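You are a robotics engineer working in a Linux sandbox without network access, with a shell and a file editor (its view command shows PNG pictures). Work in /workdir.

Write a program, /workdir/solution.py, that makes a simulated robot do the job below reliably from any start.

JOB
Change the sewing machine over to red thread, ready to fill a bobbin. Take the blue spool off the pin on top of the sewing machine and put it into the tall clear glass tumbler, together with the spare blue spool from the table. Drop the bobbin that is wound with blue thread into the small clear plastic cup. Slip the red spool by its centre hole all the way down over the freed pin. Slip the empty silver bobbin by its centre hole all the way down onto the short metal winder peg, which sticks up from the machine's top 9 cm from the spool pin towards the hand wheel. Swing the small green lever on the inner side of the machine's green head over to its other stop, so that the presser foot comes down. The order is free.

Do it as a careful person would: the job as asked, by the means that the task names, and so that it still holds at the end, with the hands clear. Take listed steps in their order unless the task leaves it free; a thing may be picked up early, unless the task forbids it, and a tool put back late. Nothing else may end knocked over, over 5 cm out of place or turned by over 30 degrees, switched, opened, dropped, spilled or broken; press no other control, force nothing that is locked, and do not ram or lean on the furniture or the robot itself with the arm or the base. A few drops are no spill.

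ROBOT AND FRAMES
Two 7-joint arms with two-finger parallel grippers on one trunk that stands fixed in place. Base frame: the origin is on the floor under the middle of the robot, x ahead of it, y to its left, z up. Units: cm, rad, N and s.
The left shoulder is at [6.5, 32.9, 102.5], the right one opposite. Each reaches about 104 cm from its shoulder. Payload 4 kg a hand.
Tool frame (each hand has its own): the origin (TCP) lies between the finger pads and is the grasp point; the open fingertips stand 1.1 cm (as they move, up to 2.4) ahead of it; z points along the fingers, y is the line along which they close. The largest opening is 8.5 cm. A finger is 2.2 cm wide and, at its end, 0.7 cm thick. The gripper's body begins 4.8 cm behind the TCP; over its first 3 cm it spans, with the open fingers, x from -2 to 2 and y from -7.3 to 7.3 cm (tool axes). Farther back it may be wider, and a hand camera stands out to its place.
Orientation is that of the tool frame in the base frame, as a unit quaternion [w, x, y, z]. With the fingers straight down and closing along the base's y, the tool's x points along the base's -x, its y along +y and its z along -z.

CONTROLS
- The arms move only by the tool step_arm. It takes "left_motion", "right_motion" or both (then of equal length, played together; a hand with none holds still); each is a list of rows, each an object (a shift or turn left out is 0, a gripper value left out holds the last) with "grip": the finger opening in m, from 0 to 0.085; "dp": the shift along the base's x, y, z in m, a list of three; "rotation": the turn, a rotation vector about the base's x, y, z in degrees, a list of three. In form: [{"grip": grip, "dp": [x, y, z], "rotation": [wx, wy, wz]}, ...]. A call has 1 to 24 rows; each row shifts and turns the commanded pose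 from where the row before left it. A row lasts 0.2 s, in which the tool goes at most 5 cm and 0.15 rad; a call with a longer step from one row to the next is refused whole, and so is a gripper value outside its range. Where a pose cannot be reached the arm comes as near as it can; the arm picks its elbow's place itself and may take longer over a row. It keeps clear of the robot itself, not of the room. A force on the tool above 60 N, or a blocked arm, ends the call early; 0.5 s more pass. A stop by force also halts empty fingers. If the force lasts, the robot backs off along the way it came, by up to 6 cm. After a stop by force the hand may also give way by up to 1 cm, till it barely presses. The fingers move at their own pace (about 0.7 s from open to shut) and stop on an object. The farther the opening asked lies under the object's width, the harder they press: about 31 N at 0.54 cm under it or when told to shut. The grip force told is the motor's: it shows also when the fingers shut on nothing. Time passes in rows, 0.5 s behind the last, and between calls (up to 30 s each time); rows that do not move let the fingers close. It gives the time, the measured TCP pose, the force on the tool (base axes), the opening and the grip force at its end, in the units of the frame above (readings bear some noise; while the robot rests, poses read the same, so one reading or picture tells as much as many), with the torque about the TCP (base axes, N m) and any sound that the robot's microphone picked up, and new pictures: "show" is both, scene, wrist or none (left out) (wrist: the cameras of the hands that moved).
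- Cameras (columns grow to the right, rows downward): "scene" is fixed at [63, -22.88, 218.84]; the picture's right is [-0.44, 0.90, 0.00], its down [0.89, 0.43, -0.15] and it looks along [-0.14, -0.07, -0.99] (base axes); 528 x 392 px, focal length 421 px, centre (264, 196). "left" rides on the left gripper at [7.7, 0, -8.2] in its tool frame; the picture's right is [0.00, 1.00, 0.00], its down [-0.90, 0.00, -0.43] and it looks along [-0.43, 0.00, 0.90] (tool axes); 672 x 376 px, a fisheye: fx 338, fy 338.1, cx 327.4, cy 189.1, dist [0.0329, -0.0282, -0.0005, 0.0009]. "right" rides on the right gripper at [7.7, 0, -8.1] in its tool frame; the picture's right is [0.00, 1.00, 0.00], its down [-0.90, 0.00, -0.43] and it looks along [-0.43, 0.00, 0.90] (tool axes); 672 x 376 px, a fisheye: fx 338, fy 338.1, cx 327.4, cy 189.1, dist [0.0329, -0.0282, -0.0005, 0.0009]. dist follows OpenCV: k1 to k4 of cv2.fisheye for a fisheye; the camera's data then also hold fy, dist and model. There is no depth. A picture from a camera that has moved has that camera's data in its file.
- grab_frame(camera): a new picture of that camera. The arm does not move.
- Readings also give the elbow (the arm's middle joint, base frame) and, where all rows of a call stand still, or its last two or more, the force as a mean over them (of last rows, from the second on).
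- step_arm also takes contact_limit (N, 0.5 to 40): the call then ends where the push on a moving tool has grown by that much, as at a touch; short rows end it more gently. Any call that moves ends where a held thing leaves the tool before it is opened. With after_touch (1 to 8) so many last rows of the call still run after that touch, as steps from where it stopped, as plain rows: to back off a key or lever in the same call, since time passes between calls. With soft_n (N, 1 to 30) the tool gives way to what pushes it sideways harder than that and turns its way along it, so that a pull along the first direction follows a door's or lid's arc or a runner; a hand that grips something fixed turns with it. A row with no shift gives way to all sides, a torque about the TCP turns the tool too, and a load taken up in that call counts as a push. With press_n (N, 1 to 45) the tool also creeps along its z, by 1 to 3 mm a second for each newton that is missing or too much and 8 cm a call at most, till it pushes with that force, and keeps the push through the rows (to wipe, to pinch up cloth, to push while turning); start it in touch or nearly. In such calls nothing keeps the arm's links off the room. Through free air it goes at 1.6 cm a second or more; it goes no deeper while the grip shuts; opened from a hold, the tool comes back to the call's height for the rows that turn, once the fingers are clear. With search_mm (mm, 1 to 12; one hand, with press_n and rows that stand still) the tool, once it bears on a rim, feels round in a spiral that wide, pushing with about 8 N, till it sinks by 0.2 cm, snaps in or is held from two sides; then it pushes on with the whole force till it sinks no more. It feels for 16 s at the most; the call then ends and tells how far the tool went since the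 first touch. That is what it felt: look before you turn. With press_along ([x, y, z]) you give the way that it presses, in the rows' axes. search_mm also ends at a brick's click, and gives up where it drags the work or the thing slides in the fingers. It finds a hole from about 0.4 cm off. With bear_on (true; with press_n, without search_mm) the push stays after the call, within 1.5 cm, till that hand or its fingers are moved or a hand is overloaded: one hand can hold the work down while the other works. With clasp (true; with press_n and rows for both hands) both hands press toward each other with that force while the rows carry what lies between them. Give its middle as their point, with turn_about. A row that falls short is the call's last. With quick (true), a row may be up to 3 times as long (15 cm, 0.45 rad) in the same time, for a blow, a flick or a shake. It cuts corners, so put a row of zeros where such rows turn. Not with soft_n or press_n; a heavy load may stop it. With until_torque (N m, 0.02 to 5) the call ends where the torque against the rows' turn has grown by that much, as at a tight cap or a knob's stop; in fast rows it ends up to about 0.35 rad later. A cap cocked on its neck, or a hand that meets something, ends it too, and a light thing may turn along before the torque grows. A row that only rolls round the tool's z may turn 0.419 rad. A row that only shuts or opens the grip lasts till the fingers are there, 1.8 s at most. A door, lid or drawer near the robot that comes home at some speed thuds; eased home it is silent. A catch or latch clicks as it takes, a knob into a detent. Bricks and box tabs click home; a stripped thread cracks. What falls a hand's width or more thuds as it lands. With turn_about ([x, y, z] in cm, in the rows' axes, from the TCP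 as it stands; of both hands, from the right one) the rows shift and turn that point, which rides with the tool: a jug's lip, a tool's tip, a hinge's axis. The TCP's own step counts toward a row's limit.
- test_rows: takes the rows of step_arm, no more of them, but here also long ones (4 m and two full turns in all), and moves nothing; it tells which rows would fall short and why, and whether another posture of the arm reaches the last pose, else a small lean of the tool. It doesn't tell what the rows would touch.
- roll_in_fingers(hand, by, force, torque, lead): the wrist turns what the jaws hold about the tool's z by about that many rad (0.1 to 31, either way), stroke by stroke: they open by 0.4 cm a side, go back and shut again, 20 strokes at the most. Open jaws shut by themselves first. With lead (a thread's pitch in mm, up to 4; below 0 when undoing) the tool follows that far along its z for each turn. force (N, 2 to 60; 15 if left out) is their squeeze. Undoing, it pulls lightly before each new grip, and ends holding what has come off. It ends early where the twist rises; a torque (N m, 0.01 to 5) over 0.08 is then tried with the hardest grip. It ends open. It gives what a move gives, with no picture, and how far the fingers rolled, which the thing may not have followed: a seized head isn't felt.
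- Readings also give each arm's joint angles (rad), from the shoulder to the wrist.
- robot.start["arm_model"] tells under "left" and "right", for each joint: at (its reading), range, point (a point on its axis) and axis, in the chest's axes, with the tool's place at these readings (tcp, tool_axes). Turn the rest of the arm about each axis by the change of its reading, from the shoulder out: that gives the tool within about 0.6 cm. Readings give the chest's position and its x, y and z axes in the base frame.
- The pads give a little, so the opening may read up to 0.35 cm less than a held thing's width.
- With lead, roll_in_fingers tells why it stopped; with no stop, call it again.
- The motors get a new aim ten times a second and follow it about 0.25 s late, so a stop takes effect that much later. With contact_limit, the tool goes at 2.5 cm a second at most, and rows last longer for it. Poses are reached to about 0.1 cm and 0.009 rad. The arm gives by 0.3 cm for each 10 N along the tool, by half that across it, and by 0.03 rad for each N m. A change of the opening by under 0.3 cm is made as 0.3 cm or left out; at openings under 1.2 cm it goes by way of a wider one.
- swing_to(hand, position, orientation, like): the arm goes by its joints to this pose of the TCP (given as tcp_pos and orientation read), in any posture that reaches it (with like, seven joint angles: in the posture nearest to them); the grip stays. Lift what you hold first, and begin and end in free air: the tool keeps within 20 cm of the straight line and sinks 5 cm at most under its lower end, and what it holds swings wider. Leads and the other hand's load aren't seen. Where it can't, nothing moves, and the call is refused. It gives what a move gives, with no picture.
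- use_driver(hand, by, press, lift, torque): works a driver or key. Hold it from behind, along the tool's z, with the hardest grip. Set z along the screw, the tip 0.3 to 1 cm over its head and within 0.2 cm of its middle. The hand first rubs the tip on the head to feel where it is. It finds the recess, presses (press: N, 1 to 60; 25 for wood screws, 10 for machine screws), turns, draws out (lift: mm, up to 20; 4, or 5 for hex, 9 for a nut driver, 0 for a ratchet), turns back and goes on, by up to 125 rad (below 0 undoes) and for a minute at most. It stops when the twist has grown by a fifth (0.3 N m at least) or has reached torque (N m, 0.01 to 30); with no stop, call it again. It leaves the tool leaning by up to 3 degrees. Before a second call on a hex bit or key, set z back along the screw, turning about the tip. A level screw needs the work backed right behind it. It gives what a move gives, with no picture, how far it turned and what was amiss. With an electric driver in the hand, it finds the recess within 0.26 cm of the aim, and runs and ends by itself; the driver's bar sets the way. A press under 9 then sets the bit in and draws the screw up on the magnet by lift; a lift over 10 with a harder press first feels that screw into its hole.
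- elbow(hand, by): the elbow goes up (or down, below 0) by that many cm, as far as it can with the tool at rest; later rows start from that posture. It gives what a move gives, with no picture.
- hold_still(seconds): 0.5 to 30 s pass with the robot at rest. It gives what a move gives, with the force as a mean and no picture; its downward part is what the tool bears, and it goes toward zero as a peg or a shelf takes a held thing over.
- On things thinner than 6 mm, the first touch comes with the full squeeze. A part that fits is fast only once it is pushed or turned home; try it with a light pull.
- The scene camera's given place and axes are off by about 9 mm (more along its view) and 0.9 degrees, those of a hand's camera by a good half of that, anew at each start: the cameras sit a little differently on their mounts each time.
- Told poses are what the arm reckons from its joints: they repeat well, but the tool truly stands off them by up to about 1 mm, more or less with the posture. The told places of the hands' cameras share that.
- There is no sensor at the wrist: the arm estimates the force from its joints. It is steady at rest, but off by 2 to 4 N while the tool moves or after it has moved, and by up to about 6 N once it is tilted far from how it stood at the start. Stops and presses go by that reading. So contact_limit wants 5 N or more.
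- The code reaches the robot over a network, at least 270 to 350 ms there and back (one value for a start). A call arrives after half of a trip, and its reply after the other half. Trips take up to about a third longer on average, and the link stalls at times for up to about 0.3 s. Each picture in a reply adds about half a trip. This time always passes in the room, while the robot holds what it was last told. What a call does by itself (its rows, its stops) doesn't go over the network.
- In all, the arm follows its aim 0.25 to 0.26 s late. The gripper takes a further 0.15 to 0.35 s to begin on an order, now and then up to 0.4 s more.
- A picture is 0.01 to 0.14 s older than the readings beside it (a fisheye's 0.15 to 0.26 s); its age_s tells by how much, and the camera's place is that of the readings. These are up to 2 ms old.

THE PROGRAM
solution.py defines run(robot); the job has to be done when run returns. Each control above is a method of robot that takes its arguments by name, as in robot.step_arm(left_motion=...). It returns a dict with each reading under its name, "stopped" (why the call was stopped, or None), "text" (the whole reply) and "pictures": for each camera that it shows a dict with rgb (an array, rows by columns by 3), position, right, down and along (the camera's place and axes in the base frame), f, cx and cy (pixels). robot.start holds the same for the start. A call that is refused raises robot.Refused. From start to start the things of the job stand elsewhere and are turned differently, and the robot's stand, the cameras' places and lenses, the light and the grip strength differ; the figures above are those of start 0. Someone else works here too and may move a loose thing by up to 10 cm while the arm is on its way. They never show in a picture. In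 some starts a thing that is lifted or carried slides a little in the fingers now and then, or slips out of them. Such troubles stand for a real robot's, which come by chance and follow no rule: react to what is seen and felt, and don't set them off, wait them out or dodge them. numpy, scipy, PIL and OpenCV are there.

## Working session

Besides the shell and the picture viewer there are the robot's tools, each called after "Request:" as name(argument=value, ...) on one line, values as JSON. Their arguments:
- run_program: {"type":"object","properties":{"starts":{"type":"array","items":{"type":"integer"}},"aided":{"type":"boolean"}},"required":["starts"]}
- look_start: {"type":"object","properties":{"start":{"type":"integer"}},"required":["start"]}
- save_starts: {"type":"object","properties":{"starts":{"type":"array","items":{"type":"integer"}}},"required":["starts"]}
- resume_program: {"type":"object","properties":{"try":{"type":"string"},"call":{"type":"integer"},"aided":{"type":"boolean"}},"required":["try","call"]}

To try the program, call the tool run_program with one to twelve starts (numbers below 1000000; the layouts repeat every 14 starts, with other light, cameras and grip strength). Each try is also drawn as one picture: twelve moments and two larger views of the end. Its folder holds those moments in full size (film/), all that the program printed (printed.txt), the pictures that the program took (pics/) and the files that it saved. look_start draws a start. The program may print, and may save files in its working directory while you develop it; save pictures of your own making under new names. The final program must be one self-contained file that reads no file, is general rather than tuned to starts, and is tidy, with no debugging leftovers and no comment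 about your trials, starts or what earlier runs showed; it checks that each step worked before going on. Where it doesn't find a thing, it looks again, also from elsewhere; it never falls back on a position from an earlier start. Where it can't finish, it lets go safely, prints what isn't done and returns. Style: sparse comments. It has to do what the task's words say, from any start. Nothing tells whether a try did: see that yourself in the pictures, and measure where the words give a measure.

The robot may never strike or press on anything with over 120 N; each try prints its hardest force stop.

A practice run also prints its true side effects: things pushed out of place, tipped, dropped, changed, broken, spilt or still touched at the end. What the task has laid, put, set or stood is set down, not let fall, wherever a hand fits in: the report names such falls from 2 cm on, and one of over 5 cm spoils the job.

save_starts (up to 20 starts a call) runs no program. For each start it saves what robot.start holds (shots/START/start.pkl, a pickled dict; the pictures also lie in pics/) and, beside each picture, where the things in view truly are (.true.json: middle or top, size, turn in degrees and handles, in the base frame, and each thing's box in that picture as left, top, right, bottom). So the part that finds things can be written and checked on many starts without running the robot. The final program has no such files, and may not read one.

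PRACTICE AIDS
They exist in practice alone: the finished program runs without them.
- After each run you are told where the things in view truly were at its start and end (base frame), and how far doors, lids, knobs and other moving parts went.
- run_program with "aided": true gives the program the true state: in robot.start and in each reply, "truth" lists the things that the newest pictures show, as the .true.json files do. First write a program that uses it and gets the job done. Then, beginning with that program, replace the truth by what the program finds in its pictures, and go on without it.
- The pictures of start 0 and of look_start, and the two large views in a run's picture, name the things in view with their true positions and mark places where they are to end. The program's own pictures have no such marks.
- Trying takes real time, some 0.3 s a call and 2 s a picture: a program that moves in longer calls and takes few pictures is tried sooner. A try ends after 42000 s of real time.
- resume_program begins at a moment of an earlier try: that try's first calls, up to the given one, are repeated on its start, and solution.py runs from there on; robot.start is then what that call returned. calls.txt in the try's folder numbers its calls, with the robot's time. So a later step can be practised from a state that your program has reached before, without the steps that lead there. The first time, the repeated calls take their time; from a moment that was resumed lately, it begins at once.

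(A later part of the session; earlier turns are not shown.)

Request:
run_program(starts=[0,1,2,5], aided=true)

```text
start 0: the program ran to its end; ended at 252 s after 170 calls; force stops 0; side effects: none; picture: runs/013_start0/film.png
truly, at the start (base frame, cm): thread spool middle [52.0, -52.0, 111.5], turned 90.0 degrees; tumbler middle [88.9, -18.0, 84.6], turned 84.0 degrees; thread spool middle [78.2, -22.9, 82.5], turned -9.0 degrees; bobbin middle [85.1, -26.9, 80.6], turned -78.0 degrees; dosing cup middle [93.6, -37.4, 82.6], turned -104.0 degrees; thread spool middle [46.3, -19.3, 82.5], turned 103.0 degrees; spool pin top [52.0, -52.0, 109.1], turned 180.0 degrees; bobbin middle [57.9, -20.8, 80.6], turned 95.0 degrees; bobbin winder top [43.5, -50.0, 109.4], turned 180.0 degrees; presser foot lever middle [64.7, -44.1, 97.7], turned to 50.0 degrees (shut 0.0, open 50.0); sewing machine plug middle [30.0, -78.7, 100.0], turned -180.0 degrees; sewing machine hand wheel middle [34.6, -50.0, 102.5], turned to -0.0 degrees (shut 0.0, open 360.0); bobbin winder spindle middle [43.5, -50.0, 109.7], turned to 0.0 degrees (shut 0.0, open 360.0); sewing machine cord middle [33.2, -71.4, 84.1]; bobbin winder slider middle [46.8, -47.1, 109.8], slid to 0.0 (shut 0.0, open 2.0); thread spool middle [46.1, -76.6, 130.5], turned -169.0 degrees
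truly, at the end (base frame, cm): thread spool middle [90.4, -17.8, 83.7], turned 179.0 degrees; tumbler middle [88.8, -18.0, 84.6], turned 83.0 degrees; thread spool middle [87.5, -18.1, 83.7], turned 38.0 degrees; bobbin middle [93.4, -38.2, 81.0], turned -114.0 degrees; dosing cup middle [93.5, -37.3, 82.6], turned -104.0 degrees; thread spool middle [52.0, -52.1, 111.5], turned 115.0 degrees; spool pin top [52.0, -52.0, 109.1], turned 180.0 degrees; bobbin middle [43.5, -50.0, 110.0], turned 36.0 degrees; bobbin winder top [43.5, -50.0, 109.4], turned -179.0 degrees; presser foot lever middle [64.7, -44.2, 96.0], turned to -0.0 degrees (shut 0.0, open 50.0); sewing machine run button middle [71.0, -43.1, 98.5], slid to -0.0 (shut 0.0, open 0.3); sewing machine needle bar middle [70.5, -47.0, 92.7], slid to -0.0 (shut 0.0, open 1.4); sewing machine middle [61.0, -45.7, 96.7], turned 180.0 degrees; bobbin cover middle [70.5, -43.3, 87.6], slid to 0.0 (shut 0.0, open 3.6); bobbin winder slider middle [46.8, -47.1, 109.8], slid to 0.0 (shut 0.0, open 2.0); sewing machine speed dial middle [42.5, -41.9, 99.0], turned to 55.0 degrees (shut 0.0, open 110.0)
truly, parts that move: presser foot lever turns from 0 (shut) to 50 (open) degrees: 50 at the start, -0 to 50 on the way, -0 at the end; sewing machine hand wheel turns from 0 (shut) to 360 (open) degrees: -0 at the start, -0 to -0 on the way, -0 at the end; bobbin winder spindle turns from 0 (shut) to 360 (open) degrees: 0 at the start, -0.4 to 0.7 on the way, 0.7 at the end; bobbin winder slider slides from 0 (shut) to 20 (open) mm: 0 at the start, 0 to 0 on the way, 0 at the end; sewing machine speed dial turns from 0 (shut) to 110 (open) degrees: 55 at the start, 55 to 55 on the way, 55 at the end; sewing machine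 power switch turns from 0 (shut) to 50 (open) degrees: -0 at the start, -0 to -0 on the way, -0 at the end; sewing machine run button slides from 0 (shut) to 3 (open) mm: -0 at the start, -0 to -0 on the way, -0 at the end; bobbin cover slides from 0 (shut) to 36 (open) mm: 0 at the start, 0 to 0 on the way, 0 at the end
aw -74.0 op 1.84 F [ 1.3  0.8 -0.8] t 167.9
      in tool [-0.65 -0.14  2.17] 
  lifted blue bobbin off [-0.03 -0.01  0.02] tilt 0 yaw -74.0 op 1.84 F [ 1.2 -1.4 -3.6] t 170.8
      in tool [-0.66 -0.12  2.14] 
  cup cup off [0. 0. 0.] tilt 0 yaw -104.0 op 1.84 F [ 1.5 -0.7 -1.8] t 184.2
  released blue bobbin off [-0.25 -0.82 -3.97] tilt 0 yaw -114.0 op 2.53 F [ 0.6 -1.9 -0.5] t 188.2
  after blue bobbin off [0. 0. 0.] tilt 0 yaw -114.0 op 2.53 F [ 1.2 -0.5 -2.4] t 190.7
  after cup off [-0.1  0.1  0. ] tilt 0 yaw -104.0 op 2.53 F [ 1.2 -0.5 -2.4] t 190.7
  able [inf, np.float64(1.9)]
pick red spool right az 270.0 q [ 1.26  0.97  0.99  1.28 -0.04  1.56 -1.97] real 5.2
  view red spool off [0. 0. 0.] tilt 0 yaw 103.0 op 4.31 F [-1.6 -2.4 -3.2] t 197.2
  hover red spool off [0. 0. 0.] tilt 0 yaw 103.0 op 4.31 F [-1.2 -1.  -3.2] t 199.9
  gripped red spool off [-0.08  0.02 -0.09] tilt 0 yaw 102.0 op 2.93 F [-1.2 -1.8 -1.8] t 204.3
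      in tool [-0.93  0.08  1.86] 
  lifted red spool off [ 0.02  0.02 -0.12] tilt 0 yaw 102.0 op 2.93 F [-1.7 -1.4 -2.3] t 206.6
      in tool [-0.95 -0.02  1.88] 
slip az 285.0 [ 0.9   0.33  1.18  1.46  0.42  1.19 -1.19]
  above red spool off [0.03 0.04 0.03] tilt 0 yaw 117.0 op 2.93 F [-0.8 -2.4 -2.1] t 211.0
      in tool [-0.95 -0.06  1.84] 
  beside red spool off [0.12 0.03 0.03] tilt 0 yaw 117.0 op 2.93 F [-0.2 -1.4 -4. ] t 212.9
      in tool [-0.93 -0.15  1.86] 
  over red spool off [-0.05 -0.02 -0.03] tilt 0 yaw 117.0 op 2.93 F [-1.9 -0.3 -3.2] t 215.4
      in tool [-0.94 -0.09  1.89] 
   tap 0 [0.23 0.  ] [ 0.21  0.04 -0.03] [-3.2 -0.8  3.5] 218.7
   tap 1 [0. 0.] [ 0.01  0.02 -0.27] [-1.2 -3.5 -2.3] 222.0
  in red spool off [-0.12 -0.01 -0.03] tilt 0 yaw 117.0 op 2.93 F [-1.2 -3.5 -2.3] t 222.0
      in tool [-0.96 -0.03  1.87] 
  down red spool off [ 0.08 -0.07  0.02] tilt 0 yaw 117.0 op 2.93 F [-1.4 -1.9 -2. ] t 225.3
      in tool [-0.88 -0.09  1.92] 
  released red spool off [ 0.08 -0.07 -0.28] tilt 0 yaw 115.0 op 3.72 F [-1.6 -2.1 -2.1] t 227.2
  after red spool off [0. 0. 0.] tilt 0 yaw 115.0 op 3.72 F [-0.6 -2.2 -2.6] t 230.3
lever right [-75.  55.] [ 0.95  0.81  1.04  1.29  0.29  1.23 -1.53]
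   [0.05 0.01 0.14] [-1.9 -0.8 -1.7] None [] [49.3]
   [0.03 0.03 0.14] [-2.1 -1.3 -1.7] None [] [39.4]
   [-0.02  0.01  0.18] [-1.2 -0.6 -1.9] None [] [29.8]
   [0.01 0.02 0.13] [-3.4 -1.4 -2.5] None [] [19.2]
   [0.02 0.   0.18] [-2.5 -0.8 -1.1] None [] [9.5]
   [0.02 0.05 0.2 ] [-4.2 -0.2 -2.9] None [] [-0.0]
done 251.3

start 1: the program ran to its end; ended at 216 s after 105 calls; force stops 0; side effects: none; picture: runs/013_start1/film.png
truly, at the start (base frame, cm): thread spool middle [80.6, -42.4, 111.5], turned 135.0 degrees; tumbler middle [64.6, -8.3, 84.6], turned 132.0 degrees; thread spool middle [78.8, -4.8, 82.5], turned 161.0 degrees; bobbin middle [88.4, -3.5, 80.6], turned 135.0 degrees; dosing cup middle [84.5, 3.5, 82.6], turned 65.0 degrees; thread spool middle [54.7, -18.6, 82.5], turned -88.0 degrees; spool pin top [80.6, -42.4, 109.1], turned -135.0 degrees; bobbin middle [61.6, -15.8, 80.6], turned -40.0 degrees; bobbin winder top [73.2, -47.0, 109.4], turned -135.0 degrees; presser foot lever middle [84.0, -27.8, 97.7], turned to 50.0 degrees (shut 0.0, open 50.0); thimble middle [42.4, -35.4, 81.0], turned 135.0 degrees; sewing machine speed dial middle [66.7, -42.0, 99.0], turned to 55.0 degrees (shut 0.0, open 110.0); sewing machine power switch middle [64.6, -44.1, 90.5], turned to -0.0 degrees (shut 0.0, open 50.0); sewing machine hand wheel middle [66.9, -53.3, 102.5], turned to -0.0 degrees (shut 0.0, open 360.0); bobbin winder slider middle [73.5, -42.6, 109.8], slid to 0.0 (shut 0.0, open 2.0); bobbin winder spindle middle [73.2, -47.0, 109.7], turned to 0.0 degrees (shut 0.0, open 360.0)
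truly, at the end (base frame, cm): thread spool middle [80.6, -42.4, 111.5], turned 134.0 degrees; tumbler middle [64.6, -8.3, 84.6], turned 132.0 degrees; thread spool middle [78.8, -4.8, 82.5], turned 161.0 degrees; bobbin middle [88.4, -3.5, 80.6], turned 135.0 degrees; dosing cup middle [84.5, 3.5, 82.6], turned 65.0 degrees; thread spool middle [76.4, -38.4, 110.3], turned 13.0 degrees; spool pin top [80.6, -42.4, 109.1], turned -135.0 degrees; bobbin middle [61.6, -15.8, 80.6], turned -40.0 degrees; bobbin winder top [73.2, -47.0, 109.4], turned -135.0 degrees; presser foot lever middle [84.1, -27.9, 96.0], turned to -0.0 degrees (shut 0.0, open 50.0); sewing machine run button middle [87.8, -22.7, 98.5], slid to -0.0 (shut 0.0, open 0.3); sewing machine middle [82.6, -31.6, 96.7], turned -135.0 degrees; bobbin cover middle [87.6, -23.2, 87.6], slid to 0.0 (shut 0.0, open 3.6); bobbin winder slider middle [73.5, -42.6, 109.8], slid to 0.0 (shut 0.0, open 2.0); sewing machine speed dial middle [66.7, -42.0, 99.0], turned to 55.0 degrees (shut 0.0, open 110.0); presser foot middle [91.2, -26.8, 89.0], slid to -0.0 (shut 0.0, open 1.2)
truly, parts that move: presser foot lever turns from 0 (shut) to 50 (open) degrees: 50 at the start, -0 to 50 on the way, -0 at the end; sewing machine speed dial turns from 0 (shut) to 110 (open) degrees: 55 at the start, 55 to 55 on the way, 55 at the end; sewing machine power switch turns from 0 (shut) to 50 (open) degrees: -0 at the start, -0 to -0 on the way, -0 at the end; sewing machine hand wheel turns from 0 (shut) to 360 (open) degrees: -0 at the start, -0 to -0 on the way, -0 at the end; bobbin winder slider slides from 0 (shut) to 20 (open) mm: 0 at the start, 0 to 0 on the way, 0 at the end; bobbin winder spindle turns from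 0 (shut) to 360 (open) degrees: 0 at the start, 0 to 0 on the way, 0 at the end; sewing machine run button slides from 0 (shut) to 3 (open) mm: -0 at the start, -0 to -0 on the way, -0 at the end; sewing machine needle bar slides from 0 (shut) to 14 (open) mm: -0 at the start, -0 to -0 on the way, -0 at the end
.24] [0.11 0.21 0.5 ] [-1.7  0.9 -0.3] 115.3
   tap 18 [-0.26  0.08] [-0.26  0.11  0.51] [-0.9  1.  -1.4] 118.7
   tap 19 [-0.02  0.3 ] [-0.07  0.34  0.55] [-1.1  1.3 -2. ] 122.0
   tap 20 [ 0.18 -0.24] [ 0.23 -0.31  0.52] [-1.8  1.4 -0.7] 125.4
   tap 21 [-0.3  -0.04] [-0.33 -0.09  0.58] [-1.   0.  -2.4] 128.8
   tap 22 [-0.06  0.04] [-0.07  0.01  0.59] [-1.2  1.2 -1.3] 132.0
   tap 23 [ 0.08 -0.06] [ 0.1  -0.03  0.58] [-1.9  2.4 -1. ] 135.0
   tap 24 [ 0.28 -0.02] [0.3  0.02 0.61] [-0.5  1.  -1.4] 138.0
   tap 25 [ 0.12 -0.26] [ 0.14 -0.28  0.67] [-1.2  0.8 -0.9] 141.3
   tap 26 [-0.14 -0.28] [-0.12 -0.26  0.7 ] [-1.5  1.4 -1.1] 144.5
   tap 27 [0.06 0.3 ] [0.06 0.26 0.67] [-1.7  1.2 -0.5] 148.2
   tap 28 [0.24 0.22] [0.25 0.18 0.69] [-1.2  2.4 -1.7] 151.2
   tap 29 [ 0.02 -0.16] [ 0.04 -0.19  0.73] [-1.6  0.7 -1.1] 154.6
   tap 30 [-0.26  0.  ] [-0.27  0.02  0.77] [-1.8  1.  -1.5] 157.9
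   tap 31 [ 0.28 -0.16] [ 0.31 -0.15  0.77] [-1.7 -0.9 -3.1] 161.3
   tap 32 [-0.1   0.18] [-0.13  0.15  0.76] [-1.5  1.2 -0.4] 164.7
   tap 33 [0.2 0.3] [0.21 0.29 0.85] [-0.1  1.  -0.7] 167.9
   tap 34 [0.02 0.08] [0.03 0.13 0.85] [-0.9  1.7 -0.7] 171.1
   tap 35 [ 0.18 -0.16] [ 0.2  -0.13  0.88] [-0.2  1.5 -1.4] 174.3
   tap 36 [-0.26 -0.26] [-0.26 -0.27  0.85] [-1.7  1.4 -1.5] 177.8
   tap 37 [-0.16 -0.08] [-0.22 -0.08  0.9 ] [-1.3  1.8 -0.3] 180.9
   tap 38 [0.08 0.38] [0.11 0.37 0.89] [-1.7  0.5  0.3] 184.4
   tap 39 [ 0.   -0.08] [ 0.03 -0.08  0.92] [-1.2  1.5 -0.7] 187.8
TROUBLE Traceback (most recent call last):
  File "solution.py", line 826, in run
    try: step()
         ~~~~^^
  File "solution.py", line 825, in <lambda>
    lambda: j.thread(N['red'], Grasp(rad(45), 0, 1.4, 3.7), PIN_FOOT, PIN_TOP, 'pin'), j.lever]:
            ~~~~~~~~^^^^^^^^^^^^^^^^^^^^^^^^^^^^^^^^^^^^^^^^^^^^^^^^^^^^^^^^^^^^^^^^^
  File "solution.py", line 661, in thread
    s.tap(arm, up(at, top - foot[2]), thing.kind.hole - 0.275)
    ~~~~~^^^^^^^^^^^^^^^^^^^^^^^^^^^^^^^^^^^^^^^^^^^^^^^^^^^^^
  File "solution.py", line 694, in tap
    raise Trouble('no hole')
<run_path>.Trouble: no hole

lever right [-75.  55.] [ 1.12  1.09  1.65  1.4  -0.88  0.78 -0.27]
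   [-0.05  0.05 -0.03] [-2.3  1.7  0.5] None [] [48.1]
   [-0.09  0.05  0.05] [-1.5  0.6  1.2] None [] [38.1]
   [-0.1   0.05  0.  ] [-1.1  0.9  1.1] None [] [28.6]
   [-0.06  0.06  0.07] [0.2 2.1 0.7] None [] [19.3]
   [-0.08  0.07  0.01] [-1.2  2.1  0.5] None [] [8.7]
   [-0.09  0.06  0.09] [-1.9  2.5  1.4] None [] [-0.0]
done 214.9

start 2: the program ran to its end; ended at 360 s after 205 calls; force stops 0; side effects: red spool was dropped, not set down; picture: runs/013_start2/film.png
truly, at the start (base frame, cm): thread spool middle [66.5, -63.6, 111.5], turned 135.0 degrees; tumbler middle [54.7, -28.3, 84.6], turned -110.0 degrees; thread spool middle [65.9, -23.1, 82.5], turned -90.0 degrees; bobbin middle [70.3, -25.0, 80.6], turned -138.0 degrees; dosing cup middle [75.4, -14.3, 82.6], turned 58.0 degrees; thread spool middle [40.0, -40.8, 82.5], turned -164.0 degrees; spool pin top [66.5, -63.6, 109.1], turned -135.0 degrees; bobbin middle [43.5, -35.4, 80.6], turned -166.0 degrees; bobbin winder top [59.0, -68.2, 109.4], turned -135.0 degrees; presser foot lever middle [69.9, -49.1, 97.7], turned to 50.0 degrees (shut 0.0, open 50.0); thimble middle [28.3, -56.6, 81.0], turned 135.0 degrees; sewing machine hand wheel middle [52.7, -74.6, 102.5], turned to -0.0 degrees (shut 0.0, open 360.0); sewing machine speed dial middle [52.6, -63.2, 99.0], turned to 55.0 degrees (shut 0.0, open 110.0); sewing machine power switch middle [50.5, -65.3, 90.5], turned to -0.0 degrees (shut 0.0, open 50.0); bobbin winder spindle middle [59.0, -68.2, 109.7], turned to 0.0 degrees (shut 0.0, open 360.0); bobbin winder slider middle [59.3, -63.9, 109.8], slid to 0.0 (shut 0.0, open 2.0)
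truly, at the end (base frame, cm): thread spool middle [55.6, -29.8, 83.7], turned -180.0 degrees; tumbler middle [54.8, -28.3, 84.6], turned -110.0 degrees; thread spool middle [54.0, -27.2, 83.7], turned -108.0 degrees; bobbin middle [75.8, -15.5, 81.0], turned 53.0 degrees; dosing cup middle [75.4, -14.3, 82.6], turned 58.0 degrees; spool pin top [66.5, -63.6, 109.1], turned -135.0 degrees; bobbin middle [59.1, -68.3, 110.0], turned -166.0 degrees; bobbin winder top [59.0, -68.2, 109.4], turned -135.0 degrees; presser foot lever middle [70.0, -49.1, 96.0], turned to -0.0 degrees (shut 0.0, open 50.0); sewing machine run button middle [73.6, -43.9, 98.5], slid to -0.0 (shut 0.0, open 0.3); sewing machine needle bar middle [76.0, -47.0, 92.7], slid to -0.0 (shut 0.0, open 1.4); bobbin cover middle [73.4, -44.4, 87.6], slid to 0.0 (shut 0.0, open 3.6); sewing machine middle [68.4, -52.9, 96.7], turned -135.0 degrees; presser foot middle [77.0, -48.0, 89.0], slid to -0.0 (shut 0.0, open 1.2); bobbin winder slider middle [59.3, -63.9, 109.8], slid to 0.0 (shut 0.0, open 2.0); sewing machine speed dial middle [52.6, -63.2, 99.0], turned to 55.0 degrees (shut 0.0, open 110.0)
truly, parts that move: presser foot lever turns from 0 (shut) to 50 (open) degrees: 50 at the start, -0 to 50 on the way, -0 at the end; sewing machine hand wheel turns from 0 (shut) to 360 (open) degrees: -0 at the start, -0 to -0 on the way, 0 at the end; sewing machine speed dial turns from 0 (shut) to 110 (open) degrees: 55 at the start, 55 to 55 on the way, 55 at the end; sewing machine power switch turns from 0 (shut) to 50 (open) degrees: -0 at the start, -0 to -0 on the way, -0 at the end; bobbin winder spindle turns from 0 (shut) to 360 (open) degrees: 0 at the start, -0.5 to 0.4 on the way,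 -0.5 at the end; bobbin winder slider slides from 0 (shut) to 20 (open) mm: 0 at the start, 0 to 0 on the way, 0 at the end; sewing machine run button slides from 0 (shut) to 3 (open) mm: -0 at the start, -0 to -0 on the way, -0 at the end; bobbin cover slides from 0 (shut) to 36 (open) mm: 0 at the start, 0 to 0 on the way, 0 at the end
26 0.06] [0.23 0.08 0.12] [-0.9  1.7 -1.6] 260.3
   tap 18 [0.02 0.28] [0.05 0.25 0.13] [-0.6  1.4 -1.2] 263.5
   tap 19 [ 0.16 -0.22] [ 0.11 -0.16  0.18] [-0.5  0.1 -2.3] 266.9
   tap 20 [-0.22  0.16] [-0.23  0.17  0.14] [-0.8  0.3  0.8] 270.3
   tap 21 [-0.02 -0.28] [-0.01 -0.27  0.22] [ 0.4  0.2 -2.2] 273.7
   tap 22 [-0.18 -0.24] [-0.2  -0.26  0.21] [-0.1  1.9 -1.9] 276.8
   tap 23 [-0.08  0.28] [-0.07  0.3   0.24] [-1.9  0.2 -1. ] 280.2
   tap 24 [0.2  0.24] [0.2  0.24 0.25] [ 0.6  1.3 -2.5] 283.5
   tap 25 [-0.3  -0.08] [-0.28 -0.1   0.31] [-0.4  2.3 -1.9] 286.9
   tap 26 [ 0.18 -0.26] [ 0.17 -0.18  0.33] [-1.4  1.3 -1.5] 290.3
   tap 27 [0.3 0. ] [ 0.32 -0.03  0.32] [ 0.1  1.  -0.7] 293.5
   tap 28 [-0.14  0.06] [-0.12  0.03  0.31] [-1.5  1.4 -2.1] 296.9
   tap 29 [0.04 0.1 ] [0.07 0.06 0.39] [-3.2  1.1  0.1] 300.0
   tap 30 [ 0.12 -0.3 ] [ 0.08 -0.24  0.37] [-0.5  1.1 -2.2] 303.2
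   tap 31 [-0.34  0.06] [-0.34  0.05  0.4 ] [-0.5  1.3 -0.6] 306.7
   tap 32 [-0.04 -0.1 ] [-0.09 -0.1   0.44] [ 0.   0.1 -0.5] 309.9
   tap 33 [ 0.2  -0.04] [ 0.15 -0.05  0.44] [-2.   1.1 -0.1] 313.1
   tap 34 [-0.18  0.28] [-0.1   0.25  0.49] [-0.8  0.4 -0.7] 316.6
   tap 35 [0.32 0.14] [0.33 0.11 0.49] [ 0.4 -0.1 -0.8] 320.0
   tap 36 [ 0.2 -0.3] [ 0.23 -0.31  0.49] [-0.9  1.2 -0.1] 323.5
   tap 37 [-0.1  -0.32] [-0.12 -0.32  0.52] [-2.3  1.1 -1.2] 326.7
   tap 38 [0.1  0.34] [0.11 0.33 0.48] [ 0.6  1.9 -1.6] 330.3
   tap 39 [ 0.06 -0.38] [ 0.05 -0.38  0.56] [-0.3  0.1 -1.6] 333.9
TROUBLE Traceback (most recent call last):
  File "solution.py", line 826, in run
    try: step()
         ~~~~^^
  File "solution.py", line 825, in <lambda>
    lambda: j.thread(N['red'], Grasp(rad(45), 0, 1.4, 3.7), PIN_FOOT, PIN_TOP, 'pin'), j.lever]:
            ~~~~~~~~^^^^^^^^^^^^^^^^^^^^^^^^^^^^^^^^^^^^^^^^^^^^^^^^^^^^^^^^^^^^^^^^^
  File "solution.py", line 661, in thread
    s.tap(arm, up(at, top - foot[2]), thing.kind.hole - 0.275)
    ~~~~~^^^^^^^^^^^^^^^^^^^^^^^^^^^^^^^^^^^^^^^^^^^^^^^^^^^^^
  File "solution.py", line 694, in tap
    raise Trouble('no hole')
<run_path>.Trouble: no hole

lever right [-90.  55.] [ 0.58  0.33  0.46  1.84  1.09  0.69 -1.74]
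   [-0.04 -0.02 -0.02] [-1.   0.6 -0.6] None [] [49.4]
   [ 0.01  0.02 -0.02] [-0.1  1.1 -0.8] None [] [39.7]
   [ 0.02  0.03 -0.12] [0.2 0.  0.5] None [] [28.1]
   [0.05 0.01 0.01] [-0.4  0.1  1.6] None [] [18.9]
   [ 0.04  0.   -0.01] [-0.4  0.1  1.9] None [] [8.3]
   [-0.03  0.    0.12] [-1.4  2.2  3.1] None [] [-0.0]
done 359.1

start 5: the program ran to its end; ended at 316 s after 180 calls; force stops 0; side effects: none; picture: runs/013_start5/film.png
truly, at the start (base frame, cm): thread spool middle [73.5, -56.6, 111.5], turned 135.0 degrees; tumbler middle [69.7, -11.7, 84.6], turned 48.0 degrees; thread spool middle [72.6, -19.3, 82.5], turned -156.0 degrees; bobbin middle [79.7, -16.2, 80.6], turned -67.0 degrees; dosing cup middle [80.4, -7.4, 82.6], turned -106.0 degrees; thread spool middle [52.8, -36.8, 82.5], turned -9.0 degrees; spool pin top [73.5, -56.6, 109.1], turned -135.0 degrees; bobbin middle [56.9, -28.5, 80.6], turned 72.0 degrees; bobbin winder top [66.1, -61.2, 109.4], turned -135.0 degrees; presser foot lever middle [76.9, -42.0, 97.7], turned to 50.0 degrees (shut 0.0, open 50.0); sewing machine speed dial middle [59.6, -56.1, 99.0], turned to 55.0 degrees (shut 0.0, open 110.0); thimble middle [35.4, -49.5, 81.0], turned 135.0 degrees; bobbin winder slider middle [66.4, -56.8, 109.8], slid to 0.0 (shut 0.0, open 2.0); sewing machine power switch middle [57.6, -58.3, 90.5], turned to -0.0 degrees (shut 0.0, open 50.0); bobbin winder spindle middle [66.1, -61.2, 109.7], turned to 0.0 degrees (shut 0.0, open 360.0); sewing machine hand wheel middle [59.8, -67.5, 102.5], turned to -0.0 degrees (shut 0.0, open 360.0)
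truly, at the end (base frame, cm): thread spool middle [71.4, -12.5, 88.4], turned -153.0 degrees; tumbler middle [69.6, -11.7, 84.6], turned 48.0 degrees; thread spool middle [68.3, -11.2, 83.7], turned -139.0 degrees; bobbin middle [79.7, -16.2, 80.6], turned -67.0 degrees; dosing cup middle [80.4, -7.4, 82.6], turned -106.0 degrees; thread spool middle [73.6, -56.6, 111.5], turned 37.0 degrees; spool pin top [73.5, -56.6, 109.1], turned -135.0 degrees; bobbin middle [64.9, -58.2, 109.6], turned -69.0 degrees; bobbin winder top [66.1, -61.2, 109.4], turned -132.0 degrees; presser foot lever middle [77.0, -42.1, 96.0], turned to -0.0 degrees (shut 0.0, open 50.0); sewing machine run button middle [80.7, -36.9, 98.5], slid to -0.0 (shut 0.0, open 0.3); sewing machine needle bar middle [83.1, -40.0, 92.7], slid to -0.0 (shut 0.0, open 1.4); bobbin cover middle [80.5, -37.4, 87.6], slid to 0.0 (shut 0.0, open 3.6); sewing machine middle [75.5, -45.8, 96.7], turned -135.0 degrees; presser foot middle [84.1, -40.9, 89.0], slid to -0.0 (shut 0.0, open 1.2); bobbin winder slider middle [66.4, -56.8, 109.8], slid to 0.0 (shut 0.0, open 2.0)
truly, parts that move: presser foot lever turns from 0 (shut) to 50 (open) degrees: 50 at the start, -0 to 50 on the way, -0 at the end; sewing machine speed dial turns from 0 (shut) to 110 (open) degrees: 55 at the start, 55 to 55 on the way, 55 at the end; bobbin winder slider slides from 0 (shut) to 20 (open) mm: 0 at the start, 0 to 0 on the way, 0 at the end; sewing machine power switch turns from 0 (shut) to 50 (open) degrees: -0 at the start, -0 to -0 on the way, -0 at the end; bobbin winder spindle turns from 0 (shut) to 360 (open) degrees: 0 at the start, -5 to 5.2 on the way, 3.1 at the end; sewing machine hand wheel turns from 0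 (shut) to 360 (open) degrees: -0 at the start, -0 to -0 on the way, 0 at the end; sewing machine run button slides from 0 (shut) to 3 (open) mm: -0 at the start, -0 to -0 on the way, -0 at the end; sewing machine needle bar slides from 0 (shut) to 14 (open) mm: -0 at the start, -0 to -0 on the way, -0 at the end
p.float64(1.7)]
TROUBLE Traceback (most recent call last):
  File "solution.py", line 826, in run
    try: step()
         ~~~~^^
  File "solution.py", line 790, in cup
    s.pick(N['wound'], g, [arm], lift=10.5)
    ~~~~~~^^^^^^^^^^^^^^^^^^^^^^^^^^^^^^^^^
  File "solution.py", line 616, in pick
    arm, option = reach(arms, options, opening, (thing, *skip))
                  ~~~~~^^^^^^^^^^^^^^^^^^^^^^^^^^^^^^^^^^^^^^^^
  File "solution.py", line 531, in reach
    raise Trouble('no clear way to reach it')
<run_path>.Trouble: no clear way to reach it

  able [inf, np.float64(1.2)]
pick red spool right az 210.0 q [ 0.93  1.11  1.28  1.24 -0.26  1.53 -1.67] real 5.2
  view red spool off [0. 0. 0.] tilt 0 yaw -9.0 op 4.36 F [-0.7  0.1 -1.1] t 263.1
  hover red spool off [0. 0. 0.] tilt 0 yaw -9.0 op 4.36 F [-1.4  0.8 -0.4] t 265.1
  gripped red spool off [ 0.12  0.08 -0.14] tilt 0 yaw -8.0 op 3.08 F [-1.8  0.5  0.1] t 270.0
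      in tool [-1.03 -0.1   1.83] 
  lifted red spool off [-0.04 -0.04  0.  ] tilt 0 yaw -8.0 op 3.08 F [-0.8 -0.8 -0.2] t 272.1
      in tool [-0.99 -0.07  1.87] 
slip az 255.0 [ 0.28  0.75  1.03  0.77 -0.17  1.23 -0.67]
  above red spool off [-0.11 -0.08 -0.05] tilt 0 yaw 36.0 op 3.08 F [ 1.5  0.7 -1.4] t 277.3
      in tool [-1.05  0.04  1.88] 
  beside red spool off [-0.1  -0.01  0.08] tilt 0 yaw 36.0 op 3.08 F [ 2.6 -1.4 -0.3] t 279.9
      in tool [-1.02  0.13  1.79] 
  over red spool off [ 0.06 -0.07 -0.13] tilt 0 yaw 36.0 op 3.08 F [ 2.  -0.6 -1. ] t 282.4
      in tool [-1.05  0.11  1.95] 
   tap 0 [0.23 0.  ] [ 0.33 -0.1  -0.1 ] [ 2.2 -0.9  2.9] 285.6
   tap 1 [0. 0.] [ 0.03 -0.08 -0.39] [ 1.7 -0.3 -0.6] 288.8
  in red spool off [-0.02  0.09  0.09] tilt 0 yaw 36.0 op 3.08 F [ 1.7 -0.3 -0.6] t 288.8
      in tool [-1.05  0.08  1.82] 
  down red spool off [-0.01  0.01 -0.01] tilt 0 yaw 36.0 op 3.08 F [0.4 1.6 1.2] t 292.1
      in tool [-1.06  0.09  1.82] 
  released red spool off [-0.01  0.01 -0.41] tilt 0 yaw 37.0 op 3.76 F [ 1.6 -0.4  0.4] t 294.0
  after red spool off [0. 0. 0.] tilt 0 yaw 37.0 op 3.76 F [ 2.5 -0.3 -0.3] t 297.0
lever right [-90.  55.] [ 1.03  0.77  1.26  1.56  0.01  0.6  -0.94]
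   [ 0.12 -0.02  0.14] [ 2.9 -0.9 -0.6] None [] [49.6]
   [ 0.05 -0.07  0.14] [4.4 0.2 0.1] None [] [41.6]
   [ 0.1  -0.07  0.23] [ 2.7 -1.6  1.4] None [] [32.0]
   [ 0.08 -0.06  0.15] [ 4.2 -0.7  1.1] None [] [20.2]
   [ 0.1  -0.02  0.24] [ 3.8 -0.5  1.2] None [] [10.7]
   [ 0.08 -0.03  0.25] [ 2.8 -0.1  1.6] None [] [-0.0]
done 315.9
```

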